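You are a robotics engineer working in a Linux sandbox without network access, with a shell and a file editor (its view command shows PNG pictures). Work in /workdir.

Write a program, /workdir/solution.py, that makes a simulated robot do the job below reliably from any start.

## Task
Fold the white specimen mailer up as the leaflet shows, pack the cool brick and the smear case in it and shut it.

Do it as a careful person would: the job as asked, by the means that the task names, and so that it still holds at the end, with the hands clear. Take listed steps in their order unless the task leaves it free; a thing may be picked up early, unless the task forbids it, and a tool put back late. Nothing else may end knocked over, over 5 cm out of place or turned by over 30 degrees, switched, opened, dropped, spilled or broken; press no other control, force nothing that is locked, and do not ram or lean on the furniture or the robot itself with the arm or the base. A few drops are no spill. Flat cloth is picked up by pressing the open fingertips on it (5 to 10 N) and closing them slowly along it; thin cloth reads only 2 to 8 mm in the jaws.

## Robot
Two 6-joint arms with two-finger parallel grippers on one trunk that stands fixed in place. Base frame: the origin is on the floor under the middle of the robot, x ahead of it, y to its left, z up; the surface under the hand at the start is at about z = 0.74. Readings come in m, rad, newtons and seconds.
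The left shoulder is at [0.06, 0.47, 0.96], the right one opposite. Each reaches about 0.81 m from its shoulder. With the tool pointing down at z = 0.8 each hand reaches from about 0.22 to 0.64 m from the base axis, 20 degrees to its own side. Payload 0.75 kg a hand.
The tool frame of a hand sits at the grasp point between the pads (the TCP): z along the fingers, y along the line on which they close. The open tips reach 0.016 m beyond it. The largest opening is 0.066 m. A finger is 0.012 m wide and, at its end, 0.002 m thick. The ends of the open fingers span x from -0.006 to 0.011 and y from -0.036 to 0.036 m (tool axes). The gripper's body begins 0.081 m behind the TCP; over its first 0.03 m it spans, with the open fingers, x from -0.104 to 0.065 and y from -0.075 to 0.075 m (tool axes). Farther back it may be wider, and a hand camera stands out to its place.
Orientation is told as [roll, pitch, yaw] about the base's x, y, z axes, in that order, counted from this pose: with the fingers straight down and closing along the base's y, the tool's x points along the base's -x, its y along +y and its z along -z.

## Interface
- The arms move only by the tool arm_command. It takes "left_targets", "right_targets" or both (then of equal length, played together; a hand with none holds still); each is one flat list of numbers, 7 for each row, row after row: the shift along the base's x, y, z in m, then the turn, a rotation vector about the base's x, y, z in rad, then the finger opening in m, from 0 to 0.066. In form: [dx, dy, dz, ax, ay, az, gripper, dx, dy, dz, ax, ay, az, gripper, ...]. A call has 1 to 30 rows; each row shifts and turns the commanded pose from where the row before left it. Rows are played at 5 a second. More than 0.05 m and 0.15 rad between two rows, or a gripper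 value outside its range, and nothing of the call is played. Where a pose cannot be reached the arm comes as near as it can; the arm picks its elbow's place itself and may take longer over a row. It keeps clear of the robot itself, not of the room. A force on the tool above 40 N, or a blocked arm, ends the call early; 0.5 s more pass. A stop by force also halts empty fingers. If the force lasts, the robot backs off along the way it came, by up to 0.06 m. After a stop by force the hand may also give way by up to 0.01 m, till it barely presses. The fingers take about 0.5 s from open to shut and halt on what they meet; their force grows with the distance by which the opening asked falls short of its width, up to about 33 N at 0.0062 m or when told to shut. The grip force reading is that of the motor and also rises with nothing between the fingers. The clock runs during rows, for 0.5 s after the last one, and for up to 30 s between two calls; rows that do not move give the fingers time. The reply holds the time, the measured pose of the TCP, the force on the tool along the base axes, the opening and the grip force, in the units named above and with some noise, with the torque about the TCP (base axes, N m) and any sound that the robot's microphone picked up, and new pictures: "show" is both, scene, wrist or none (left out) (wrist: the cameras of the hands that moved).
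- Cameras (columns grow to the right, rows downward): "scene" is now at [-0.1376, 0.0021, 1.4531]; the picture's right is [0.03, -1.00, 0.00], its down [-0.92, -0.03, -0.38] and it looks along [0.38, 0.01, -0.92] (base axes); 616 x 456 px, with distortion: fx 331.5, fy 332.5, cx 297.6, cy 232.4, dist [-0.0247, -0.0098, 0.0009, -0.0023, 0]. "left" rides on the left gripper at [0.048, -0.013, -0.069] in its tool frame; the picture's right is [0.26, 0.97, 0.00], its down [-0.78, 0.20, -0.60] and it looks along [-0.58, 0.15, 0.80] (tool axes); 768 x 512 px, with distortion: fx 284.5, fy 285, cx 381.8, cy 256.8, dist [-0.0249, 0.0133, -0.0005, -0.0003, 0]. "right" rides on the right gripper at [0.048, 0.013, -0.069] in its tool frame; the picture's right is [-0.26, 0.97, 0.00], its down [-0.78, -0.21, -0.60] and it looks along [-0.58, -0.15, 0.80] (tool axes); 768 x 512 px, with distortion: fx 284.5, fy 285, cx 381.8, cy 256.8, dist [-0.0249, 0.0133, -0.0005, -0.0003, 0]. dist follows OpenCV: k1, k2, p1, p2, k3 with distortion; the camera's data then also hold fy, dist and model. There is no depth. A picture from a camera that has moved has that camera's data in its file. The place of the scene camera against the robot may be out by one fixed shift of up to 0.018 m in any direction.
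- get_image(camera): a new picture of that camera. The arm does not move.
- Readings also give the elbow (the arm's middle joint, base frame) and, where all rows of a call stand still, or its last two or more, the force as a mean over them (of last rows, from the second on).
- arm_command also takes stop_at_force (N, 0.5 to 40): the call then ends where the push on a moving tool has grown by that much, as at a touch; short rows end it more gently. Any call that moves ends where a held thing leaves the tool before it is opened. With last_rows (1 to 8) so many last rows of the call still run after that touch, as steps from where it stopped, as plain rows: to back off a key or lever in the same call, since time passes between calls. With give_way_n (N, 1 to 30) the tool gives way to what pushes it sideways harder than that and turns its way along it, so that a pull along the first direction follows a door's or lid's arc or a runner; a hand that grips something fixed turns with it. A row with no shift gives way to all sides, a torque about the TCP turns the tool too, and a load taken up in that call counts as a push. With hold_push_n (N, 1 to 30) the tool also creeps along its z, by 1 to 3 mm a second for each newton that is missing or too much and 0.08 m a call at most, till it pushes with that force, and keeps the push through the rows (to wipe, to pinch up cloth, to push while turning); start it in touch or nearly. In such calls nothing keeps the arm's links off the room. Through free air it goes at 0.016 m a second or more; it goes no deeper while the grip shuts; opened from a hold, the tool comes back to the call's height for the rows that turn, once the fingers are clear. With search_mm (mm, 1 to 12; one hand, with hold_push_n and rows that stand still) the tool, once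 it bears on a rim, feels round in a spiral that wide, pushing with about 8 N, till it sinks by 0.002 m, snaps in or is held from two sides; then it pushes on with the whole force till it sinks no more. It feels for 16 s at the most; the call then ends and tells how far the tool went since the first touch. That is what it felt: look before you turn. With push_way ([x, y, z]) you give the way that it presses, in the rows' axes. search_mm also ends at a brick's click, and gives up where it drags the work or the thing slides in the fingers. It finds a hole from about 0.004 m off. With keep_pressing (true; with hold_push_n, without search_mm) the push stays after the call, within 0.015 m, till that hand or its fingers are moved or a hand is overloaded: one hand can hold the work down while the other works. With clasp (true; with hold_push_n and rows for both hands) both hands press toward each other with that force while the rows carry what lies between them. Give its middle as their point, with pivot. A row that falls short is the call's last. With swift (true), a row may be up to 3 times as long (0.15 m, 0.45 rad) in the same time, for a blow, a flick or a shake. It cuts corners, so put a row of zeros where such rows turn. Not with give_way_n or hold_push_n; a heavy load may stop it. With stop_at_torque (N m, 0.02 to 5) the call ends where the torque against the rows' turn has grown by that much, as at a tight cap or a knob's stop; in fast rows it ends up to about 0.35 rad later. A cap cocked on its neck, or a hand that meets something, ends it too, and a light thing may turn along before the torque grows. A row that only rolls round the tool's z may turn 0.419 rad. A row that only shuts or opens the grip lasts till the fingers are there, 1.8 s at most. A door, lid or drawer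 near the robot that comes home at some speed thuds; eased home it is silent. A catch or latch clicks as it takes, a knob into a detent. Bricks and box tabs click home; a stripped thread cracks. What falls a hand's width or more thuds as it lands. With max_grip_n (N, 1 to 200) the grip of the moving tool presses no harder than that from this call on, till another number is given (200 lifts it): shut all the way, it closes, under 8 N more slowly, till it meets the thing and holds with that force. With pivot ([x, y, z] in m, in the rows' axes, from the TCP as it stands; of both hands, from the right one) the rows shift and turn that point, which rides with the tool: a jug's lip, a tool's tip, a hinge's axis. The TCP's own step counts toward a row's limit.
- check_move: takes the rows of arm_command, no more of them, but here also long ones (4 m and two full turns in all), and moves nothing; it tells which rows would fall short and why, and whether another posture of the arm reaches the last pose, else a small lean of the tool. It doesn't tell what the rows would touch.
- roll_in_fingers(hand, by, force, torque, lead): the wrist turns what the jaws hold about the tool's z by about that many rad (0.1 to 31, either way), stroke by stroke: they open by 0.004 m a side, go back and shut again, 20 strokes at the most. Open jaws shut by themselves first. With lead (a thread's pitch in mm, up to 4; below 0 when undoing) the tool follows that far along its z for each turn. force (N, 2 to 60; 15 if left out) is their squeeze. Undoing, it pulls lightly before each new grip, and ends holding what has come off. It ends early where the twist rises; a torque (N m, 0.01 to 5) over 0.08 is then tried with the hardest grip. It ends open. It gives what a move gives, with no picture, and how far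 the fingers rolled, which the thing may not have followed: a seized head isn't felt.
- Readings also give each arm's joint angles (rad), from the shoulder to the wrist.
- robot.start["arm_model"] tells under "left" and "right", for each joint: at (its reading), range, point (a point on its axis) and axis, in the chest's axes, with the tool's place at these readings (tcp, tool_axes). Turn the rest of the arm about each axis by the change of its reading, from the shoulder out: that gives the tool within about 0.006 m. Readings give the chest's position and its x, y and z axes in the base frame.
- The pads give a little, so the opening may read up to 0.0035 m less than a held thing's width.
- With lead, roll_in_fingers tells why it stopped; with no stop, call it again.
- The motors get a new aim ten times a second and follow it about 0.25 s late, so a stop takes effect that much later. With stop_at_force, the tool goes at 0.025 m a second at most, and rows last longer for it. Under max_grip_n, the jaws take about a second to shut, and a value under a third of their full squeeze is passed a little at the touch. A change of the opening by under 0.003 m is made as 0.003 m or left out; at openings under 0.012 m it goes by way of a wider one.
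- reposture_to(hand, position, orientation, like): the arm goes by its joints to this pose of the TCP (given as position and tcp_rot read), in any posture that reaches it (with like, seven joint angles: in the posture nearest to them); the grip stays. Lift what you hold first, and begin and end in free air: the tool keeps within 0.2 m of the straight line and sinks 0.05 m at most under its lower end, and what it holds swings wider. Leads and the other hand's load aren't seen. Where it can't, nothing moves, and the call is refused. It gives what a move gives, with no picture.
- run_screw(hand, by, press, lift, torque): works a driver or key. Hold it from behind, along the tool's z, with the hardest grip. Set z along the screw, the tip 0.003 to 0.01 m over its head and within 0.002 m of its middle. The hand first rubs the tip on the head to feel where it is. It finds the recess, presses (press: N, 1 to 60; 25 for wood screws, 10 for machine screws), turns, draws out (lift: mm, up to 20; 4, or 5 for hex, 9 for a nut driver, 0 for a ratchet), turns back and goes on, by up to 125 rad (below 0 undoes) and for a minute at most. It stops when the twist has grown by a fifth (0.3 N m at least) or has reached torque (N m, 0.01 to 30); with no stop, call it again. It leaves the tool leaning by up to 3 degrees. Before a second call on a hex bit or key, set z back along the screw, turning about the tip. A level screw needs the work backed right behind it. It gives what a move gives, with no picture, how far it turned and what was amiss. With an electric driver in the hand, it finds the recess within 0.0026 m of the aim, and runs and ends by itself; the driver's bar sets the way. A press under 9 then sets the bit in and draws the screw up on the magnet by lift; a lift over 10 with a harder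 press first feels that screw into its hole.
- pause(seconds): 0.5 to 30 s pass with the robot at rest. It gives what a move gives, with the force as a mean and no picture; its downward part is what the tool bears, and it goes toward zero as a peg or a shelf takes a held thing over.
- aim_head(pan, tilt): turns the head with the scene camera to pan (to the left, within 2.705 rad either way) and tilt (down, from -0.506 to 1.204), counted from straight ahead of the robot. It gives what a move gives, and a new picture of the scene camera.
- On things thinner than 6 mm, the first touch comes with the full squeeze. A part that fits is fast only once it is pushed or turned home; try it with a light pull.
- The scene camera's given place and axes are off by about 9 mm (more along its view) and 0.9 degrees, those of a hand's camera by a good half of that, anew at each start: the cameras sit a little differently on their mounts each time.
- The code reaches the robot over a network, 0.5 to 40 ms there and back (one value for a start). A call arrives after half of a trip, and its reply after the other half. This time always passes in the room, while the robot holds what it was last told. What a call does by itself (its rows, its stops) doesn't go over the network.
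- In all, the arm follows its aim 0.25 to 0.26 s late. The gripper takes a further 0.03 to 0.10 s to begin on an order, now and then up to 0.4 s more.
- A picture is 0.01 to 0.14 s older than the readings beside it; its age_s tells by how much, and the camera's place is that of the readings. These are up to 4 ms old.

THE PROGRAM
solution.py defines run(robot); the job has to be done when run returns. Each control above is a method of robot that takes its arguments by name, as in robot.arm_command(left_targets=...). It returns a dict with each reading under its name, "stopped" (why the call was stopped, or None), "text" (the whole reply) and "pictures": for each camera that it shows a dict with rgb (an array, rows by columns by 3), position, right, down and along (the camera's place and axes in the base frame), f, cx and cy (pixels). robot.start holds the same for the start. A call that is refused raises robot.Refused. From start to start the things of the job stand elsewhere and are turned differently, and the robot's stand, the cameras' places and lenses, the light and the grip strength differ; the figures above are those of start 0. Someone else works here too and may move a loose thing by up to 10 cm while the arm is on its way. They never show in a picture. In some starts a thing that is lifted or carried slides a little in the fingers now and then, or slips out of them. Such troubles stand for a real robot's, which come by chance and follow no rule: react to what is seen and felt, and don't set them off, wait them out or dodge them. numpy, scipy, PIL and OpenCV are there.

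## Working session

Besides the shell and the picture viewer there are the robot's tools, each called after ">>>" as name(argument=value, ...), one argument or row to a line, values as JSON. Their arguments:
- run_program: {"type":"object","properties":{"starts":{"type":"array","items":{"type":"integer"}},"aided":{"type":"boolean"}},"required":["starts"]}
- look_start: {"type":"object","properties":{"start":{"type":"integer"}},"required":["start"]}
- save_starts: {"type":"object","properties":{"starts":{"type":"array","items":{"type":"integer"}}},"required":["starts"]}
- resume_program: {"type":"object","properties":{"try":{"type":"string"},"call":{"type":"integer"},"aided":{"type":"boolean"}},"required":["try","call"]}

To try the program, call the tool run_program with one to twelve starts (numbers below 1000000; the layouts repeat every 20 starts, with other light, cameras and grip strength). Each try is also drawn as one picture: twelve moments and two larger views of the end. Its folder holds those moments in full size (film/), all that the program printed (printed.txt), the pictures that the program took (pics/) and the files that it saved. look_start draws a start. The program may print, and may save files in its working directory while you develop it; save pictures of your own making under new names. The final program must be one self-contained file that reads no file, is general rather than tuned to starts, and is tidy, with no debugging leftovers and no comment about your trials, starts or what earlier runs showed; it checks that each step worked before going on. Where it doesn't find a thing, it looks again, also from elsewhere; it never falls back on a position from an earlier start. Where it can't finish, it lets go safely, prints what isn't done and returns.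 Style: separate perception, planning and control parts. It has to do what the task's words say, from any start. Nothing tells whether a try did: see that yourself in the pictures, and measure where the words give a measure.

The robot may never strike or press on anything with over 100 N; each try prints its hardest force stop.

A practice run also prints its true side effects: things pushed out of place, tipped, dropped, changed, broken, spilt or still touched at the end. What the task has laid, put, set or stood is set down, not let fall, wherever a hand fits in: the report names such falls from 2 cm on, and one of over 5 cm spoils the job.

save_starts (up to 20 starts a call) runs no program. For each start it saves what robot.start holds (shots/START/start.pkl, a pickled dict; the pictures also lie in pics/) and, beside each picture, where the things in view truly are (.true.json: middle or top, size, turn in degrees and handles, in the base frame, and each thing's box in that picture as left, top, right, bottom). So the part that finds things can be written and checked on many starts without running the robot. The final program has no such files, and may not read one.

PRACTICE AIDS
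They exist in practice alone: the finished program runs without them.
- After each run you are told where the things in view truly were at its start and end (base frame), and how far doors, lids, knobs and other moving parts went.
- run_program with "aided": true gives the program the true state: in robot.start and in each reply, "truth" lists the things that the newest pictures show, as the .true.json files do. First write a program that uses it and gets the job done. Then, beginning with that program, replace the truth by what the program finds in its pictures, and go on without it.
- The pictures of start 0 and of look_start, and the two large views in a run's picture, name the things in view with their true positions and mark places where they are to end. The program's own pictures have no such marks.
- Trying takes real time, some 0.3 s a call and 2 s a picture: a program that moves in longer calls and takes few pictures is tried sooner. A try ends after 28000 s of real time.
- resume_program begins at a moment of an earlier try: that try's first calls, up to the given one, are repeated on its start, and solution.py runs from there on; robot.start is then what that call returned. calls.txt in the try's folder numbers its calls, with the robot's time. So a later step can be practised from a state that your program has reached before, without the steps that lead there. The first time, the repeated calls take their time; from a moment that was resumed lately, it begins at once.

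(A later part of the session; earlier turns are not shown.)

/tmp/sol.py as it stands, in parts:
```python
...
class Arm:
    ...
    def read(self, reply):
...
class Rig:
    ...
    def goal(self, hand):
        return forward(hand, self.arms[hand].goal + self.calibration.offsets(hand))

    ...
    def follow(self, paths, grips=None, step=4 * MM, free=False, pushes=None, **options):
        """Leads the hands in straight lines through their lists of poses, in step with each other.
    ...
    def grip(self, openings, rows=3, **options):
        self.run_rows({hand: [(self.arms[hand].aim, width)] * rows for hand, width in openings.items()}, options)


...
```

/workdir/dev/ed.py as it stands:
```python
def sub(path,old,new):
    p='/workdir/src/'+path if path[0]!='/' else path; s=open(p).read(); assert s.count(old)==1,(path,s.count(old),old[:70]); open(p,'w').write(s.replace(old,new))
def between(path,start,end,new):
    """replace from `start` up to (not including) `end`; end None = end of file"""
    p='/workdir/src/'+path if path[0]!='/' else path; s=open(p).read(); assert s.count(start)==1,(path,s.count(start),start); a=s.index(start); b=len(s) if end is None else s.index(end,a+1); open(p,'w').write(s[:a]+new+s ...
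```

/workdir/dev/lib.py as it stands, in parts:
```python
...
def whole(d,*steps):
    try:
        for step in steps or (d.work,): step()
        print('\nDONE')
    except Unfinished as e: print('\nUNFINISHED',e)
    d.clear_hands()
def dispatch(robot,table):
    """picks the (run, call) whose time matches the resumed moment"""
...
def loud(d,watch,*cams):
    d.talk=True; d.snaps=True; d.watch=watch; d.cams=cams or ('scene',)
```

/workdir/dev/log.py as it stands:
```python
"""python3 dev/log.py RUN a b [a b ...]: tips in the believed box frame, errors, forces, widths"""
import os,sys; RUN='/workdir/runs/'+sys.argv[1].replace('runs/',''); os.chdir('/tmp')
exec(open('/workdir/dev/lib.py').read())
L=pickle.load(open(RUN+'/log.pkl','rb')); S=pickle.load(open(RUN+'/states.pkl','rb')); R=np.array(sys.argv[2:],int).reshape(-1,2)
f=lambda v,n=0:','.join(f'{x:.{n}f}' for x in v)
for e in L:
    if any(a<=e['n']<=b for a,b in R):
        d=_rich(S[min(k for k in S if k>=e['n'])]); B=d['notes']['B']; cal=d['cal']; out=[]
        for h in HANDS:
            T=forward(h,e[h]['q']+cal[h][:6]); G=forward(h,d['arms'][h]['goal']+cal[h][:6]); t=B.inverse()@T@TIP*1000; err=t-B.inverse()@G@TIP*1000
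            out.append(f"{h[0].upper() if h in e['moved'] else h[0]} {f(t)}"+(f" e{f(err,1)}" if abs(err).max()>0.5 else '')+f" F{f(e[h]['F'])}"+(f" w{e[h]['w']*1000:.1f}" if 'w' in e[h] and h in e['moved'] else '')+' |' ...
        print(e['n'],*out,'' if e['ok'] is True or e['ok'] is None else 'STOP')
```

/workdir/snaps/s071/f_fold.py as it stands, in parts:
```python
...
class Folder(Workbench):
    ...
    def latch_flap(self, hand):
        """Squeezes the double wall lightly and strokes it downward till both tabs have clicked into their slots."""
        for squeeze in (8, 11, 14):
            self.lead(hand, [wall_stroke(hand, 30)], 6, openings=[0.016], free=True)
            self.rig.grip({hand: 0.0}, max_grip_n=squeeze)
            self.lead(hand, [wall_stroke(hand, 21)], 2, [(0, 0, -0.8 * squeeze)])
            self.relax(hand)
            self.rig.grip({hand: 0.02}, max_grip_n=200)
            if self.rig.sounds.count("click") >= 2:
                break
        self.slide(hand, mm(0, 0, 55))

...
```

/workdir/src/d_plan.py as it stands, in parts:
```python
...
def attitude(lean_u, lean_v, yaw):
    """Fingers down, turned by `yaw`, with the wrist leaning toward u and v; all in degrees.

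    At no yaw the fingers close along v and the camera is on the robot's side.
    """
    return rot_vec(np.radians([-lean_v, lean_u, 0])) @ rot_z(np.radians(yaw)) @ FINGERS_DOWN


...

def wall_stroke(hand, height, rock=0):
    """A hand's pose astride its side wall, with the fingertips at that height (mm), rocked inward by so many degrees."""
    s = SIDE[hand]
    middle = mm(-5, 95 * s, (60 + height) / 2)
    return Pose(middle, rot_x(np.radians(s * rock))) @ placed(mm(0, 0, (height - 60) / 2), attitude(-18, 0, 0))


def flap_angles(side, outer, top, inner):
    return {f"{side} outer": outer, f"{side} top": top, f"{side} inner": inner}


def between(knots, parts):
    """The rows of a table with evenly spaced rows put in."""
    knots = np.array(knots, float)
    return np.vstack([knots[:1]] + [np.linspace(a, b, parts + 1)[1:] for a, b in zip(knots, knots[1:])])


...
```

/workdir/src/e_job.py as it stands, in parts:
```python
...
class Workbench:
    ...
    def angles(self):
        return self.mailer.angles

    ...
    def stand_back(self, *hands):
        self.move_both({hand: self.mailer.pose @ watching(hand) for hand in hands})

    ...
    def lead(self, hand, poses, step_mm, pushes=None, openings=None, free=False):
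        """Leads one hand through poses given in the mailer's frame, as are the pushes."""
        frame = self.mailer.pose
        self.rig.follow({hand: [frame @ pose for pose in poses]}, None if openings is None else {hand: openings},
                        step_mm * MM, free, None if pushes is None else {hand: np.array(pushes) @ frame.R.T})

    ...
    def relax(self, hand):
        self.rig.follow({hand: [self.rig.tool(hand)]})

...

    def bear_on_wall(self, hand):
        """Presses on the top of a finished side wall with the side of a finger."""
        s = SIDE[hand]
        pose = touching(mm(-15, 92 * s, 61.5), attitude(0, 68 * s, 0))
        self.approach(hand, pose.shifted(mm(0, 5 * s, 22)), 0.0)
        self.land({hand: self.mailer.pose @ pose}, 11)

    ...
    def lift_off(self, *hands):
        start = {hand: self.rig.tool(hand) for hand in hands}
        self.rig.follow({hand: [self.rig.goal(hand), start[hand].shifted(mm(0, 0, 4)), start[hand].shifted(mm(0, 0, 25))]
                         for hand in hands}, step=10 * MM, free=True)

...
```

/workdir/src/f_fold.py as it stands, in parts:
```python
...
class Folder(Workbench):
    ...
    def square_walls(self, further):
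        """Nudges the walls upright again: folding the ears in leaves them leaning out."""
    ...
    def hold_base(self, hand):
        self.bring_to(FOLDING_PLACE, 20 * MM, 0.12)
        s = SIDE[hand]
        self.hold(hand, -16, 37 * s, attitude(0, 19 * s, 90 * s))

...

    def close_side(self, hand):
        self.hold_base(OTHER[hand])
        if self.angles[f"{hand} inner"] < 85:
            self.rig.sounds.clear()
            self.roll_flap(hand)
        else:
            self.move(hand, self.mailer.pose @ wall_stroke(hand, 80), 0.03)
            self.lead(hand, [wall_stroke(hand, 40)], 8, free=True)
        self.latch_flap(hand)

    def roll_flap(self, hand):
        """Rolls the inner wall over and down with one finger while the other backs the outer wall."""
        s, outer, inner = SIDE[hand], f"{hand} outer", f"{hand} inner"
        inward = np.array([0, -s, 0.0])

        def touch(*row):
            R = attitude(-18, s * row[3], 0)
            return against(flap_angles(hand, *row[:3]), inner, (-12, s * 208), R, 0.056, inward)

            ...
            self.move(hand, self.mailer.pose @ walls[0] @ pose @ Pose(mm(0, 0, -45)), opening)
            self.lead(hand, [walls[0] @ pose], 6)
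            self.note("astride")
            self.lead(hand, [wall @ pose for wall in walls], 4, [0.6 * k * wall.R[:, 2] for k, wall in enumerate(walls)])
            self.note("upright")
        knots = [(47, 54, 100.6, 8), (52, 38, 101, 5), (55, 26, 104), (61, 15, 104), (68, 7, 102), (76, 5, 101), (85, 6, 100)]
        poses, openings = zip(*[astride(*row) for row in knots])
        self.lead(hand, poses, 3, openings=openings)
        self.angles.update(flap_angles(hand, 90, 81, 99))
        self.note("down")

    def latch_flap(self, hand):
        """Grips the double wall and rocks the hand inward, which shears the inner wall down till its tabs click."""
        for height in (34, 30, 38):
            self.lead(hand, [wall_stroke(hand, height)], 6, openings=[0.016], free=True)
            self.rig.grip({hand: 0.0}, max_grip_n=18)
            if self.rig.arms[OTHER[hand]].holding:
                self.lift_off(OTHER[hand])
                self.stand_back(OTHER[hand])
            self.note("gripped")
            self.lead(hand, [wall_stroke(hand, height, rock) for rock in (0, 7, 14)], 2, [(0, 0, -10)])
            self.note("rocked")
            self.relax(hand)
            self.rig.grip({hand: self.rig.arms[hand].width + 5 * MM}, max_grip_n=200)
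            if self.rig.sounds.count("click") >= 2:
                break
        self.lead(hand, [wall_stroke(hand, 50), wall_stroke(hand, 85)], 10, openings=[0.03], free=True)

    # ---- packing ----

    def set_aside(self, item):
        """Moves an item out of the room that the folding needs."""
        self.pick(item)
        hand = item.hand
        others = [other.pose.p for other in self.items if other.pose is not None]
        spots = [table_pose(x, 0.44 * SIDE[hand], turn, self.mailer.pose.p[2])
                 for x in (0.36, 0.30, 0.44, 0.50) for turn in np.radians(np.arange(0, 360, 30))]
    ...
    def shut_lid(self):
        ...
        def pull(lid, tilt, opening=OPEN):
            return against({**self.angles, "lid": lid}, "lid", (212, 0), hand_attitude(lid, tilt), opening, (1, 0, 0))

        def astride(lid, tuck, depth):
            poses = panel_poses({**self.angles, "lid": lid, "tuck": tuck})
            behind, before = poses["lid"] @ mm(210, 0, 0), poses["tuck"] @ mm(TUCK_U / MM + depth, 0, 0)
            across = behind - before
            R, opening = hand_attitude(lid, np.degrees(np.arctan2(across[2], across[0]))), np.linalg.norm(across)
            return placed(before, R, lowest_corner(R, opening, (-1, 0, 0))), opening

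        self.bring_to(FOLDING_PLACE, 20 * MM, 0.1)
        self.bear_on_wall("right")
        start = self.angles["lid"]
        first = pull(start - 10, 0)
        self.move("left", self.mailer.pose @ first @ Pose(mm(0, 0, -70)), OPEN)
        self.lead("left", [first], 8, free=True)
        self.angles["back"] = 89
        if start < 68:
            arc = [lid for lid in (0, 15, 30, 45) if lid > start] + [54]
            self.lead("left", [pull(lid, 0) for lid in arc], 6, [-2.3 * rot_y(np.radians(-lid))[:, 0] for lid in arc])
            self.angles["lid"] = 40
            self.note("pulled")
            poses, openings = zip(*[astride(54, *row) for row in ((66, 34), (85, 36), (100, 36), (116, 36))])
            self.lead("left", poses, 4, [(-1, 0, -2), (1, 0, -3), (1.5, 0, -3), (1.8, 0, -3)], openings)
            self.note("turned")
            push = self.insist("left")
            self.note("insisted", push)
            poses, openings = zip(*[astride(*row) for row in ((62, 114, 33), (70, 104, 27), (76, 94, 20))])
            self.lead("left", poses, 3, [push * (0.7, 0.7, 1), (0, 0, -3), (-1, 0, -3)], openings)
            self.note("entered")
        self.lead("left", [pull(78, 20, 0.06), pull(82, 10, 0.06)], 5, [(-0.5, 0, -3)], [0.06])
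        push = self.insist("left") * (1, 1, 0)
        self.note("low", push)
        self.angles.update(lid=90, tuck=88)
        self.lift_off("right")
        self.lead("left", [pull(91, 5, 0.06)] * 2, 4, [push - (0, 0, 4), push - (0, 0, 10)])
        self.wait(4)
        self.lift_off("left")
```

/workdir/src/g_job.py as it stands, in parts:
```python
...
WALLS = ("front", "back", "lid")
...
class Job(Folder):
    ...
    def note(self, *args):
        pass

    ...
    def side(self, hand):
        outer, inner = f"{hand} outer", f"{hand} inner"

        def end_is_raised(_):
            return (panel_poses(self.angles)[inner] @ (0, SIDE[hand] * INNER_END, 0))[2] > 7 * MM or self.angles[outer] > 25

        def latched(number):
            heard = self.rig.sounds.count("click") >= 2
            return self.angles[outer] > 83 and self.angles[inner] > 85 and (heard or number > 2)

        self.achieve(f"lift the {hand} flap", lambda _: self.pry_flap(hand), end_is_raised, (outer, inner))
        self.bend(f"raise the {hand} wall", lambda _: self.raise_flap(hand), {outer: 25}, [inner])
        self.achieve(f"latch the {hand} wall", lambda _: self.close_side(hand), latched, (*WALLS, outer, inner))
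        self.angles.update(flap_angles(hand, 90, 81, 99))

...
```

>>> resume_program(
  try="071_start16",
  call=447,
  aided=true,
)

```text
start 16: the program ran to its end; ended at 1191 s after 40 calls; force stops 0; side effects: none; picture: runs/077_start16/film.png
truly, at the start (base frame, m): white specimen mailer middle [0.357, -0.165, 0.741], turned -99.0 degrees; cool brick middle [0.434, 0.214, 0.748], turned -1.0 degrees; white specimen mailer inside top [0.361, -0.166, 0.743], turned -99.0 degrees; smear case middle [0.419, -0.454, 0.748], turned 26.0 degrees; white specimen mailer left inner wall middle [0.386, 0.024, 0.741], turned to 0.0 degrees (shut 90.0, open 0.0); white specimen mailer left wall top middle [0.381, -0.007, 0.741], turned to 0.0 degrees (shut 90.0, open 0.0); white specimen mailer left outer wall middle [0.376, -0.039, 0.741], turned to -0.0 degrees (shut 90.0, open 0.0); white specimen mailer left front ear middle [0.292, -0.034, 0.741], turned to -0.0 degrees (shut 90.0, open 0.0); white specimen mailer right inner wall middle [0.329, -0.355, 0.741], turned to 0.0 degrees (shut 90.0, open 0.0); white specimen mailer right wall top middle [0.333, -0.324, 0.741], turned to 0.0 degrees (shut 90.0, open 0.0); white specimen mailer right back ear middle [0.422, -0.297, 0.741], turned to 0.0 degrees (shut 90.0, open 0.0); white specimen mailer left back ear middle [0.458, -0.06, 0.741], turned to 0.0 degrees (shut 90.0, open 0.0); white specimen mailer right outer wall middle [0.338, -0.292, 0.741], turned to -0.0 degrees (shut 90.0, open 0.0); white specimen mailer right lid wing middle [0.509, -0.298, 0.741], turned to 0.0 degrees (shut 90.0, open 0.0); white specimen mailer right front ear middle [0.256, -0.271, 0.741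], turned to -0.0 degrees (shut 90.0, open 0.0); white specimen mailer front wall middle [0.273, -0.153, 0.741], turned to 0.0 degrees (shut 90.0, open 0.0)
truly, at the end (base frame, m): white specimen mailer middle [0.405, 0.002, 0.741], turned -93.0 degrees; cool brick middle [0.367, 0.439, 0.748], turned -61.0 degrees; white specimen mailer inside top [0.409, 0.002, 0.743], turned -93.0 degrees; smear case middle [0.419, -0.454, 0.748], turned 26.0 degrees; white specimen mailer right wall top middle [0.399, -0.093, 0.8], turned to 74.3 degrees (shut 90.0, open 0.0); white specimen mailer right front ear middle [0.364, -0.091, 0.772], turned to 89.5 degrees (shut 90.0, open 0.0); white specimen mailer left front ear middle [0.375, 0.099, 0.772], turned to 90.2 degrees (shut 90.0, open 0.0); white specimen mailer right lid wing middle [0.487, -0.111, 0.846], turned to 1.3 degrees (shut 90.0, open 0.0); white specimen mailer right outer wall middle [0.399, -0.096, 0.771], turned to 89.7 degrees (shut 90.0, open 0.0); white specimen mailer right inner wall middle [0.399, -0.089, 0.773], turned to 104.8 degrees (shut 90.0, open 0.0); white specimen mailer left lid wing middle [0.5, 0.105, 0.845], turned to -0.1 degrees (shut 90.0, open 0.0); white specimen mailer right back ear middle [0.431, -0.095, 0.769], turned to 89.5 degrees (shut 90.0, open 0.0); white specimen mailer left back ear middle [0.442, 0.094, 0.769], turned to 92.0 degrees (shut 90.0, open 0.0); white specimen mailer left wall top middle [0.414, 0.162, 0.742], turned to -0.3 degrees (shut 90.0, open 0.0); white specimen mailer left outer wall middle [0.412, 0.129, 0.742], turned to 0.4 degrees (shut 90.0, open 0.0); white specimen mailer left inner wall middle [0.416, 0.193, 0.742], turned to 0.3 degrees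 (shut 90.0, open 0.0)
truly, parts that move: white specimen mailer left inner wall turns from 90 (shut) to 0 (open) degrees: 0 at the start, 0 to 0.3 on the way, 0.3 at the end; white specimen mailer left wall top turns from 90 (shut) to 0 (open) degrees: 0 at the start, -0.3 to 0 on the way, -0.3 at the end; white specimen mailer left outer wall turns from 90 (shut) to 0 (open) degrees: -0 at the start, -0 to 0.7 on the way, 0.4 at the end; white specimen mailer left front ear turns from 90 (shut) to 0 (open) degrees: -0 at the start, -0 to 90.4 on the way, 90.2 at the end; white specimen mailer right inner wall turns from 90 (shut) to 0 (open) degrees: 0 at the start, 0 to 116.6 on the way, 104.8 at the end; white specimen mailer right wall top turns from 90 (shut) to 0 (open) degrees: 0 at the start, 0 to 76 on the way, 74.3 at the end; white specimen mailer right back ear turns from 90 (shut) to 0 (open) degrees: 0 at the start, 0 to 90 on the way, 89.5 at the end; white specimen mailer left back ear turns from 90 (shut) to 0 (open) degrees: 0 at the start, 0 to 92.2 on the way, 92 at the end
resumed ('071_start16', 447)
 z -0.3,
#454 astride [  -4.4 -126.    55.9] F[-3. -2.  2.] w53.7 back=90.1 front=83.0 LBE=92.2 LFE=90.4 RBE=89.5 RFE=89.0 RI=65.3 RO=51.8 RT=40.2 RW=1.4 n12 [405, 4, 741] -93.0 

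#456 upright [ -5.9 -74.1  58.3] F[-5. -7.  1.] w54.1 RFE=90.0 RO=90.4 n12 [405, 4, 741] -93.0 

#458 down [ -2.2 -92.3   8.4] F[ 2.  3. -2.] w15.6 RI=108.9 RO=89.7 RT=65.0 n12 [405, 5, 741] -93.0 

#463 gripped [ -5.6 -95.   34.8] F[2. 3. 0.] w8.2 lid=-34.0 RI=116.6 RT=63.1 n12 [405, 5, 742] -93.0 

#465 rocked [ -5.3 -96.9  33.3] F[-2. -4. 13.] w12.2 RI=105.4 RO=90.4 RT=74.8 n12 [406, 4, 741] -93.0 

#470 gripped [ -3.6 -95.4  32.2] F[2. 2. 1.] w8.2 RI=115.0 RT=64.8 n12 [408, 4, 742] -94.0 

#472 rocked [ -3.3 -97.   30.9] F[-2. -3. 16.] w12.2 RI=105.4 RT=74.8 n12 [408, 4, 741] -94.0 

#477 gripped [ -5.1 -96.7  35.7] F[ 2.  2. -2.] w8.2 RI=115.5 RT=64.3 n12 [406, 3, 742] -93.0 1

#479 rocked [ -7.1 -99.3  33.2] F[-3. -7. 10.] w12.2 RI=104.3 RT=76.0 n12 [404, 2, 741] -93.0 

#483 end [ -4.8 -94.6  84.8] F[-0. -0. -2.] w29.9 RO=89.7 RT=74.3 n12 [405, 2, 741] -93.0 
 #487 401 4 -3° front=83 back=90 lid=-34 RO=88 RI=95;
```

```bash
cd /workdir && cat > /tmp/e.py <<'EOF'
exec(open('/workdir/dev/ed.py').read())
sub('f_fold.py','for height in (34, 30, 38):','for height, squeeze in ((36, 18), (32, 24), (40, 30)):')
sub('f_fold.py','max_grip_n=18)','max_grip_n=squeeze)')
sub('f_fold.py','for rock in (0, 7, 14)], 2,','for rock in (0, 9, 18, 27)], 3,')
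sub('f_fold.py','''        self.lead(hand, [wall_stroke(hand, 50), wall_stroke(hand, 85)], 10, openings=[0.03], free=True)''','''        self.lead(hand, [wall_stroke(hand, 45), wall_stroke(hand, 85)], 10, openings=[0.034], free=True)''')
EOF
python3 /tmp/e.py; python3 dev/dry.py 2>&1 | grep -E "hand|platform|leaflet|table|margin|pitch|reach |dry|Error|line|UNF|DONE|latch_flap" | head -20
```

```text
  ! hold:193 land:171 left platform 5
  ! hold:193 land:173 left platform 4
  ! crease_front:158 lift_off:213 left platform 4
  ! close_side:326 roll_flap:362 right hand 4 body/RI=-11
  ! close_side:326 roll_flap:362 left hand 4 body/LI=-11
DONE
dry ok 326 calls 14.7 s
```

>>> resume_program(
  try="071_start16",
  call=447,
  aided=true,
)

```text
start 16: the program ran to its end; ended at 1193 s after 40 calls; force stops 0; side effects: none; picture: runs/078_start16/film.png
truly, at the start (base frame, m): white specimen mailer middle [0.357, -0.165, 0.741], turned -99.0 degrees; cool brick middle [0.434, 0.214, 0.748], turned -1.0 degrees; white specimen mailer inside top [0.361, -0.166, 0.743], turned -99.0 degrees; smear case middle [0.419, -0.454, 0.748], turned 26.0 degrees; white specimen mailer left inner wall middle [0.386, 0.024, 0.741], turned to 0.0 degrees (shut 90.0, open 0.0); white specimen mailer left wall top middle [0.381, -0.007, 0.741], turned to 0.0 degrees (shut 90.0, open 0.0); white specimen mailer left outer wall middle [0.376, -0.039, 0.741], turned to -0.0 degrees (shut 90.0, open 0.0); white specimen mailer left front ear middle [0.292, -0.034, 0.741], turned to -0.0 degrees (shut 90.0, open 0.0); white specimen mailer right inner wall middle [0.329, -0.355, 0.741], turned to 0.0 degrees (shut 90.0, open 0.0); white specimen mailer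 right wall top middle [0.333, -0.324, 0.741], turned to 0.0 degrees (shut 90.0, open 0.0); white specimen mailer right back ear middle [0.422, -0.297, 0.741], turned to 0.0 degrees (shut 90.0, open 0.0); white specimen mailer left back ear middle [0.458, -0.06, 0.741], turned to 0.0 degrees (shut 90.0, open 0.0); white specimen mailer right outer wall middle [0.338, -0.292, 0.741], turned to -0.0 degrees (shut 90.0, open 0.0); white specimen mailer right lid wing middle [0.509, -0.298, 0.741], turned to 0.0 degrees (shut 90.0, open 0.0); white specimen mailer right front ear middle [0.256, -0.271, 0.741], turned to -0.0 degrees (shut 90.0, open 0.0); white specimen mailer front wall middle [0.273, -0.153, 0.741], turned to 0.0 degrees (shut 90.0, open 0.0)
truly, at the end (base frame, m): white specimen mailer middle [0.409, 0.006, 0.741], turned -93.0 degrees; cool brick middle [0.367, 0.439, 0.748], turned -61.0 degrees; white specimen mailer inside top [0.413, 0.006, 0.743], turned -93.0 degrees; smear case middle [0.419, -0.454, 0.748], turned 26.0 degrees; white specimen mailer right wall top middle [0.404, -0.089, 0.8], turned to 79.4 degrees (shut 90.0, open 0.0); white specimen mailer left front ear middle [0.382, 0.102, 0.77], turned to 90.2 degrees (shut 90.0, open 0.0); white specimen mailer right front ear middle [0.371, -0.087, 0.77], turned to 89.5 degrees (shut 90.0, open 0.0); white specimen mailer right outer wall middle [0.403, -0.092, 0.771], turned to 89.6 degrees (shut 90.0, open 0.0); white specimen mailer right inner wall middle [0.404, -0.085, 0.772], turned to 99.7 degrees (shut 90.0, open 0.0); white specimen mailer left lid wing middle [0.507, 0.109, 0.844], turned to -0.1 degrees (shut 90.0, open 0.0); white specimen mailer right lid wing middle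 [0.494, -0.107, 0.844], turned to 1.3 degrees (shut 90.0, open 0.0); white specimen mailer left back ear middle [0.447, 0.098, 0.77], turned to 92.0 degrees (shut 90.0, open 0.0); white specimen mailer right back ear middle [0.436, -0.091, 0.77], turned to 89.5 degrees (shut 90.0, open 0.0); white specimen mailer left wall top middle [0.418, 0.166, 0.742], turned to -0.3 degrees (shut 90.0, open 0.0); white specimen mailer left outer wall middle [0.416, 0.133, 0.742], turned to 0.1 degrees (shut 90.0, open 0.0); white specimen mailer left inner wall middle [0.42, 0.197, 0.742], turned to 0.2 degrees (shut 90.0, open 0.0)
truly, parts that move: white specimen mailer left inner wall turns from 90 (shut) to 0 (open) degrees: 0 at the start, 0 to 0.3 on the way, 0.2 at the end; white specimen mailer left wall top turns from 90 (shut) to 0 (open) degrees: 0 at the start, -0.3 to 0 on the way, -0.3 at the end; white specimen mailer left outer wall turns from 90 (shut) to 0 (open) degrees: -0 at the start, -0 to 0.7 on the way, 0.1 at the end; white specimen mailer left front ear turns from 90 (shut) to 0 (open) degrees: -0 at the start, -0 to 90.4 on the way, 90.2 at the end; white specimen mailer right inner wall turns from 90 (shut) to 0 (open) degrees: 0 at the start, 0 to 117.7 on the way, 99.7 at the end; white specimen mailer right wall top turns from 90 (shut) to 0 (open) degrees: 0 at the start, 0 to 81 on the way, 79.4 at the end; white specimen mailer right back ear turns from 90 (shut) to 0 (open) degrees: 0 at the start, 0 to 90.4 on the way, 89.5 at the end; white specimen mailer left back ear turns from 90 (shut) to 0 (open) degrees: 0 at the start, 0 to 92.2 on the way, 92 at the end
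resumed ('071_start16', 447)
 z -0.3,
#454 astride [  -4.6 -125.9   55.6] F[-2. -2.  2.] w53.7 back=90.0 front=83.0 LBE=92.2 LFE=90.4 RBE=89.5 RFE=89.0 RI=65.3 RO=51.7 RT=40.2 RW=1.4 n12 [405, 4, 741] -93.0 

#456 upright [ -6.8 -74.   58.3] F[-4. -7.  1.] w54.1 RFE=90.0 RO=90.4 n12 [405, 4, 741] -93.0 

#458 down [ -3.1 -92.1   8.5] F[ 4.  5. -4.] w13.9 RI=111.0 RT=64.0 n12 [406, 5, 741] -93.0 

#463 gripped [ -7.1 -94.5  36.6] F[ 2.  3. -0.] w8.2 lid=-34.0 RI=117.7 RT=62.0 n12 [405, 5, 742] -93.0 

#465 rocked [ -6.8 -98.3  34.1] F[-3. -6. 12.] w18.4 RI=104.8 RT=75.5 n12 [406, 5, 741] -93.0 

#470 gripped [ -3.  -94.6  34.2] F[ 2.  3. -0.] w8.2 RI=114.9 RT=65.0 n12 [410, 5, 742] -93.0 

#472 rocked [ -2.9 -98.7  31.6] F[ 2. -2. 13.] w19.0 RI=101.0 RT=79.4 n12 [410, 5, 741] -93.0 

#477 gripped [ -5.7 -96.2  38.7] F[ 4.  6. -0.] w8.2 back=87.9 lid=-34.9 RI=107.3 RT=72.9 n12 [408, 3, 742] -93.0 
 <478 click, click>
#479 rocked [ -6.  -98.8  35.4] F[-2. -6.  9.] w17.7 RI=99.4 RT=81.0 n12 [408, 4, 741] -93.0 

#483 end [ -4.6 -94.5  84.9] F[-1.  0. -4.] w34.3 front=87.5 RO=89.6 RT=79.4 n12 [409, 6, 741] -93.0 
 #487 405 7 -3° front=87 back=88 lid=-34 RO=88 RI=95;
```

```bash
cd /workdir && cat > /tmp/e.py <<'EOF'
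exec(open('/workdir/dev/ed.py').read())
between('f_fold.py','    def latch_flap(self, hand):','    # ---- packing ----','''    def hook_flap(self, hand):
        """Grips the double wall and rocks the hand inward, which shears the inner wall's tabs down into their slots."""
        self.lead(hand, [wall_grip(hand, 33)], 6, openings=[0.016], free=True)
        self.rig.grip({hand: 0.0}, max_grip_n=20)
        self.lift_off(OTHER[hand])
        self.stand_back(OTHER[hand])
        self.lead(hand, [wall_grip(hand, 33, rock) for rock in (0, 9, 18)], 2, [(0, 0, -10)])
        self.note("rocked")
        self.relax(hand)
        self.rig.grip({hand: 0.028}, max_grip_n=200)
        self.lead(hand, [wall_grip(hand, 45), wall_grip(hand, 85)], 10, openings=[0.034], free=True)

    def latch_flap(self, hand):
        """Presses on the inner wall's top till both tabs have clicked."""
        self.bear_on_wall(hand, 0, 85, 62)
        for force in (15, 19, 23, 27):
            self.note("pressed")
            if self.rig.sounds.count("click") < 2:
                self.rig.follow({hand: [self.rig.goal(hand)] * 2}, pushes={hand: (0, 0, -force)})
        self.lift_off(hand)

''')
between('f_fold.py','    def close_side(self, hand):','    def roll_flap','''    def is_rolled(self, hand):
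        return self.angles[f"{hand} outer"] > 82 and self.angles[f"{hand} inner"] > 85

    def close_side(self, hand):
        """Rolls a side flap in; once it is in, latches it."""
        if self.is_rolled(hand):
            return self.latch_flap(hand)
        if min(self.angles["front"], self.angles["back"]) < 81:
            return self.square_walls(0)
        self.hold_base(OTHER[hand])
        self.rig.sounds.clear()
        self.roll_flap(hand)
        self.hook_flap(hand)

''')
sub('d_plan.py','def wall_stroke(','def wall_grip(')
sub('e_job.py','def bear_on_wall(self, hand):','def bear_on_wall(self, hand, u, v, lean):')
sub('e_job.py','mm(-15, 92 * s, 61.5), attitude(0, 68 * s, 0))','mm(u, v * s, 61.5), attitude(0, lean * s, 0))')
sub('f_fold.py','self.bear_on_wall("right")','self.bear_on_wall("right", -15, 92, 68)')
sub('g_job.py','''            heard = self.rig.sounds.count("click") >= 2
            return self.angles[outer] > 83 and self.angles[inner] > 85 and (heard or number > 2)
''','''            return self.is_rolled(hand) and number > (1 if self.rig.sounds.count("click") >= 2 else 5)
''')
sub('g_job.py','latched, (*WALLS, outer, inner))','latched, (*WALLS, outer, inner), tries=9)')
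sub('g_job.py','flap_angles(hand, 90, 81, 99))','flap_angles(hand, 90, 88, 92))')
sub('f_fold.py','''self.lead("left", [pull(78, 20, 0.06), pull(82, 10, 0.06)], 5, [(-0.5, 0, -3)], [0.06])''','''self.lead("left", [pull(78, 20, 0.06), pull(82, 10, 0.06)], 5, [(0, 0, -1.5)], [0.06])''')
sub('f_fold.py','(0, 0, -3), (-1, 0, -3)], openings)','(0.5, 0, -2.5), (0, 0, -2)], openings)')
EOF
python3 /tmp/e.py; cat > solution.py <<'EOF'
exec(open('/workdir/dev/lib.py').read())
def roll(d):
    loud(d,'right','scene'); d.snaps=False; whole(d,lambda:d.side('right'),lambda:setattr(d,'watch','left'),lambda:d.side('left'),d.packing,d.closing)
def pry(d):
    loud(d,'right','scene'); d.snaps=False; whole(d,d.walls)
def run(robot):
    dispatch(robot,{('071_start16',447):roll,('071_start16',91):pry})
EOF
python3 dev/dry.py 2>&1 | grep -E "hand|platform|leaflet|table|margin|pitch|reach |dry|Error|line|UNF|DONE|latch_flap" | head -20
```

```text
  ! hold:193 land:171 left platform 5
  ! hold:193 land:173 left platform 4
  ! crease_front:158 lift_off:213 left platform 4
  ! close_side:333 roll_flap:366 right hand 4 body/RI=-11
  ! close_side:333 roll_flap:366 left hand 4 body/LI=-11
DONE
dry ok 336 calls 14.9 s
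```

>>> resume_program(
  try="071_start16",
  call=447,
  aided=true,
)

```text
start 16: the program ran to its end; ended at 2308 s after 467 calls; force stops 0; side effects: none; picture: runs/079_start16/film.png
truly, at the start (base frame, m): white specimen mailer middle [0.357, -0.165, 0.741], turned -99.0 degrees; cool brick middle [0.434, 0.214, 0.748], turned -1.0 degrees; white specimen mailer inside top [0.361, -0.166, 0.743], turned -99.0 degrees; smear case middle [0.419, -0.454, 0.748], turned 26.0 degrees; white specimen mailer left inner wall middle [0.386, 0.024, 0.741], turned to 0.0 degrees (shut 90.0, open 0.0); white specimen mailer left wall top middle [0.381, -0.007, 0.741], turned to 0.0 degrees (shut 90.0, open 0.0); white specimen mailer left outer wall middle [0.376, -0.039, 0.741], turned to -0.0 degrees (shut 90.0, open 0.0); white specimen mailer left front ear middle [0.292, -0.034, 0.741], turned to -0.0 degrees (shut 90.0, open 0.0); white specimen mailer right inner wall middle [0.329, -0.355, 0.741], turned to 0.0 degrees (shut 90.0, open 0.0); white specimen mailer right wall top middle [0.333, -0.324, 0.741], turned to 0.0 degrees (shut 90.0, open 0.0); white specimen mailer right back ear middle [0.422, -0.297, 0.741], turned to 0.0 degrees (shut 90.0, open 0.0); white specimen mailer left back ear middle [0.458, -0.06, 0.741], turned to 0.0 degrees (shut 90.0, open 0.0); white specimen mailer right outer wall middle [0.338, -0.292, 0.741], turned to -0.0 degrees (shut 90.0, open 0.0); white specimen mailer right lid wing middle [0.509, -0.298, 0.741], turned to 0.0 degrees (shut 90.0, open 0.0); white specimen mailer right front ear middle [0.256, -0.271, 0.741], turned to -0.0 degrees (shut 90.0, open 0.0); white specimen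 mailer front wall middle [0.273, -0.153, 0.741], turned to 0.0 degrees (shut 90.0, open 0.0)
truly, at the end (base frame, m): white specimen mailer middle [0.411, 0.006, 0.741], turned -90.0 degrees; white specimen mailer left wall top middle [0.411, 0.102, 0.8], turned to 89.2 degrees (shut 90.0, open 0.0); white specimen mailer left front ear middle [0.379, 0.102, 0.77], turned to 89.5 degrees (shut 90.0, open 0.0); white specimen mailer right wall top middle [0.41, -0.089, 0.8], turned to 87.5 degrees (shut 90.0, open 0.0); white specimen mailer left outer wall middle [0.411, 0.105, 0.771], turned to 89.5 degrees (shut 90.0, open 0.0); white specimen mailer left inner wall middle [0.411, 0.098, 0.771], turned to 90.1 degrees (shut 90.0, open 0.0); white specimen mailer left lid wing middle [0.411, 0.092, 0.776], turned to 93.6 degrees (shut 90.0, open 0.0); white specimen mailer right outer wall middle [0.41, -0.092, 0.771], turned to 89.5 degrees (shut 90.0, open 0.0); white specimen mailer right inner wall middle [0.41, -0.085, 0.771], turned to 91.8 degrees (shut 90.0, open 0.0); white specimen mailer right lid wing middle [0.411, -0.08, 0.776], turned to 92.8 degrees (shut 90.0, open 0.0)
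truly, parts that move: white specimen mailer left inner wall turns from 90 (shut) to 0 (open) degrees: 0 at the start, 0 to 109.1 on the way, 90.1 at the end; white specimen mailer left wall top turns from 90 (shut) to 0 (open) degrees: 0 at the start, -0.3 to 92.4 on the way, 89.2 at the end; white specimen mailer left outer wall turns from 90 (shut) to 0 (open) degrees: -0 at the start, -0 to 90.5 on the way, 89.5 at the end; white specimen mailer left front ear turns from 90 (shut) to 0 (open) degrees: -0 at the start, -0 to 90.4 on the way, 89.5 at the end; white specimen mailer right inner wall turns from 90 (shut) to 0 (open) degrees: 0 at the start, 0 to 119 on the way, 91.8 at the end; white specimen mailer right wall top turns from 90 (shut) to 0 (open) degrees: 0 at the start, 0 to 88.8 on the way, 87.5 at the end; white specimen mailer right back ear turns from 90 (shut) to 0 (open) degrees: 0 at the start, 0 to 90 on the way, 89.5 at the end; white specimen mailer left back ear turns from 90 (shut) to 0 (open) degrees: 0 at the start, 0 to 92.2 on the way, 89.5 at the end
8.4 LBE=89.5 LFE=89.5 LI=91.6 LO=89.7 LT=77.0 RI=103.7 RT=75.4 n12 [404, 4, 741] -90.0 
 <694 click, click>
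#695 rocked [-8.2 98.5 30.5] F[-3.  6. 10.] w14.6 LI=99.2 LO=90.4 LT=81.2 n12 [400, 4, 741] -91.0 
 #702 398 1 -1° front=89 back=89 lid=-37 LO=88 LI=91 c0.85;
@702 latch left wall AGAIN: z -2.1,
#708 pressed [-1.7 85.3 60.7] F[ 0. -3. 16.] w0.0 back=89.1 front=89.3 LI=88.1 LO=89.5 LT=92.3 n12 [402, 0, 742] -91.0 

#709 pressed [-1.7 85.3 60.7] F[ 0. -3. 16.] w0.0  n12 [402, 0, 742] -91.0 

#710 pressed [-1.7 85.3 60.7] F[ 0. -3. 16.] w0.0  n12 [402, 0, 742] -91.0 

#711 pressed [-1.7 85.3 60.7] F[ 0. -3. 16.] w0.0  n12 [402, 0, 742] -91.0 
 #716 398 1 -1° front=89 back=89 lid=-35 LO=88 LI=92;
@716 pack cool brick: #718 1mm 0°; <722 lslip>Setback while trying to pack the cool brick: the cool brick is not in the jaws
 #727 398 2 -1° front=89 back=90 lid=-38 c0.79;
@727 pack cool brick AGAIN: #732 2mm 9°; #739 398 1 -1° c0.79;Setback while trying to pack the cool brick: the mailer was moved
 #745 402 0 -4° front=89 back=90 lid=-39 c0.53;
@745 pack cool brick AGAIN: #748 402 0 -4° c0.75; z 3.3, #757 0mm 2°; #761 402 0 -4° front=89 back=90 lid=-38 c0.76;
@761 pack smear case: #763 7mm 10°; #769 402 1 -4° c0.76;Setback while trying to pack the smear case: the mailer was moved
 #776 402 15 1° front=89 back=91 lid=-40 c0.67;
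@776 pack smear case AGAIN: #779 402 15 1° c0.75; z 3.8, #788 2mm 1°; #792 402 15 1° front=89 back=91 lid=-39 c0.77;
@792 fold tuck flap:Setback while trying to fold the tuck flap: the right hand cannot reach [ 0.56 -0.1   0.93]
 #803 403 13 1° lid=-39 tuck=3 c0.77;
@803 fold tuck flap AGAIN: #825 405 8 1° lid=-39 tuck=63 c0.79;
@825 fold right wing in: #853 406 6 2° lid=-40 RW=92 c0.79;
@853 fold left wing in: #881 407 9 0° lid=-41 LW=93 c0.79;
@881 shut lid: z -0.0,
#890 pulled [-60.5  -7.9 117.3] F[-1.  6. -0.] w66.0 back=91.3 LT=89.2 LW=93.6 lid=54.4 RI=92.2 RT=88.3 RW=92.8 tuck=66.0 n12 [411, 6, 741] -90.0 

#892 turned [-38.4 -11.9  97.5] F[-2. -1.  4.] w34.7 lid=57.4 tuck=107.0 n12 [411, 6, 741] -90.0 

#895 insisted [ 4.4   1.67 -3.  ] [-28.9  -3.2  97.5] F[-3. -0.  4.] w34.7 back=90.4 lid=55.2 tuck=120.2 n12 [411, 6, 741] -90.0 

#897 entered [-47.6 -10.2  74.5] F[ 0.  1. -0.] w25.2 back=91.3 lid=75.5 tuck=100.7 n12 [411, 6, 741] -90.0 

#903 low [ 0.67  0.39 -0.  ] [-70.   -3.9  67.5] F[-2.  4.  1.] w59.8 lid=82.0 tuck=96.7 n12 [411, 6, 741] -90.0 
 #912 407 8 0° front=88 back=92 lid=91 tuck=86 c0.83;
DONE
```

```bash
cd /workdir; head -c 6000 runs/079_start16/printed.txt | cut -c1-330 | head -60; python3 dev/log.py 079_start16 718 723
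```

```text
resumed ('071_start16', 447)

@447 latch right wall: z -0.3,
#454 astride [  -5.2 -125.8   56. ] F[-3. -2.  2.] w53.7 back=90.0 front=83.0 LBE=92.2 LFE=90.4 RBE=89.5 RFE=89.0 RI=65.3 RO=51.7 RT=40.2 RW=1.4 n12 [405, 4, 741] -93.0 

#456 upright [ -7.3 -73.8  58. ] F[-4. -7.  1.] w54.1 RFE=90.0 RO=90.4 n12 [405, 4, 741] -93.0 

#458 down [ -3.2 -92.2   8.2] F[ 4.  4. -2.] w13.6 RI=110.8 RT=64.5 n12 [406, 5, 741] -93.0 

#464 rocked [ -6.8 -98.1  31.9] F[-3. -5. 14.] w14.3 front=82.2 lid=-34.0 RI=112.4 RT=67.5 n12 [405, 4, 741] -93.0 
 #471 403 16 -5° front=82 back=88 lid=-34 RO=52 RI=61;
@471 latch right wall AGAIN: z -0.2,
#478 astride [  -6.2 -125.5   56.6] F[-2. -1.  2.] w53.7 back=87.8 RFE=87.0 RI=69.9 RO=51.8 RT=40.2 n12 [408, 14, 741] -95.0 

#480 upright [ -7.8 -74.6  58. ] F[-4. -8.  2.] w54.4 RFE=90.1 RO=90.4 n12 [408, 14, 741] -95.0 

#482 down [ -4.2 -93.5   8. ] F[ 4.  6. -4.] w13.9 RI=113.7 RT=61.3 n12 [408, 15, 741] -95.0 

#488 rocked [ -7.  -98.1  32. ] F[-2. -5. 14.] w14.3 RI=110.0 RT=70.1 n12 [408, 15, 741] -95.0 
 #495 403 27 -10° front=83 back=86 lid=-36 RO=52 RI=61;
@495 latch right wall AGAIN: z 0.1 0.5, #507 408 -4 1° c0.76; z -0.2,
#514 astride [  -6.6 -123.8   56.1] F[-3. -2.  2.] w54.1 back=84.8 RFE=83.8 RI=66.3 RO=43.2 RT=36.6 n12 [412, -3, 741] -90.0 

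#516 upright [ -7.8 -72.7  58.6] F[-2. -5.  0.] w54.1 RFE=89.4 RO=89.5 n12 [412, -3, 741] -90.0 

#518 down [ -6.6 -90.7   8.4] F[ 4.  6. -2.] w14.6 RI=113.7 RT=61.0 n12 [412, -3, 741] -90.0 

#524 rocked [ -7.3 -99.8  29. ] F[-4. -5.  8.] w14.6 front=82.9 lid=-35.6 RI=106.3 RO=90.4 RT=73.9 n12 [415, -7, 741] -90.0 
 #531 405 4 -3° front=83 back=85 lid=-37 RO=51 RI=62;
@531 latch right wall AGAIN: z -0.3,
#538 astride [  -5.5 -125.6   56.1] F[-2. -2.  2.] w54.1 RFE=87.1 RI=71.3 RO=52.0 RT=40.7 n12 [409, 3, 741] -94.0 

#540 upright [ -6.5 -74.5  57.3] F[-3. -5.  0.] w54.1 RFE=90.0 RO=90.4 n12 [409, 3, 741] -94.0 

#542 down [ -3.9 -92.3   8. ] F[ 4.  5. -3.] w13.9 RI=114.3 RT=60.7 n12 [409, 4, 741] -94.0 

#548 rocked [ -7.2 -99.2  30.1] F[-4. -5.  9.] w14.6 RI=111.9 RT=68.1 n12 [408, 2, 741] -94.0 
 #555 403 17 -6° front=82 back=85 lid=-36 RO=52 RI=62;
@555 latch right wall AGAIN: z -0.2,
#562 astride [  -6.4 -124.3   57. ] F[-2. -2.  2.] w54.1 RFE=85.8 RI=71.3 RO=52.0 RT=40.7 n12 [407, 16, 741] -97.0 
 <563 right hand out of reach, approached as far as the arm can: row 17 (row 17: the arm can't take that pose from this posture; short by 0.003 m and 0.017 >Setback while trying to latch the right wall: the right hand fell short
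 #570 400 20 -6° front=82 back=85 lid=-36 RO=52 RI=61;
@570 latch right wall AGAIN: z -0.3 0.3, #582 406 -2 -1° c0.79; z -0.3,
#589 astride [  -6.3 -123.7   55.4] F[-2. -2.  3.] w54.1 back=83.9 RFE=84.3 RO=43.8 n12 [410, 0, 741] -92.0 

#591 upright [ -7.  -72.5  58.5] F[-2. -5.  1.] w54.1 RFE=89.3 RO=88.8 n12 [410, 0, 741] -92.0 

#593 down [ -6.9 -90.3   8.9] F[ 4.  6. -3.] w15.3 RI=114.7 RO=90.0 RT=60.2 n12 [410, 1, 741] -91.0 

#599 rocked [ -7.4 -99.2  30.1] F[-5. -6. 10.] w14.6 RFE=90.1 RI=103.5 RT=76.8 n12 [411, -4, 741] -91.0 
 #606 399 5 -4° front=84 back=85 lid=-37 RO=52 RI=63;
@606 latch right wall AGAIN: z -0.3,
#613 astride [  -5.  -124.7   56. ] F[-3. -1.  2.] w54.1 back=84.7 RBE=86.8 RFE=86.8 RI=71.1 RO=51.9 RT=42.1 n12 [403, 4, 741] -95.0 

#615 upright [ -7.4 -74.4  57.4] F[-3. -6. -0.] w54.1 RBE=90.0 RFE=90.0 RO=90.4 n12 [403, 4, 741] -95.0 

#617 down [ -4.8 -91.7   8.3] F[ 2.  5. -3.] w15.3 RI=112.0 RT=62.7 n12 [403, 6, 741] -95.0 
 <622 click, click>
#623 rocked [ -6.  -99.   31.2] F[-2. -4. 10.] w14.3 lid=-36.5 RI=100.9 RT=79.5 n12 [404, 3, 741] -95.0 
 #630 400 6 -5° front=87 back=88 lid=-37 RO=88 RI=94;
719 L -45,438,32 F2,-0,1 w66.0 | r -62,-137,174 F3,2,-1 | 
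720 L -45,436,5 e-0.6,-1.1,-1.8 F-4,1,1 w66.0 | r -62,-137,174 F3,3,-0 | 
721 L -45,436,5 e-0.2,-1.1,-1.8 F-3,1,2 w51.7 | r -62,-137,174 F3,3,-1 | 
722 L -47,436,89 e-1.7,0.4,-3.3 F1,0,2 w32.3 | r -61,-138,174 e1.5,-0.8,-0.9 F0,-0,0 | STOP
723 L -45,436,92 F0,-1,-2 w16.3 | R -63,-137,174 F2,2,-3 w66.0 | 
```

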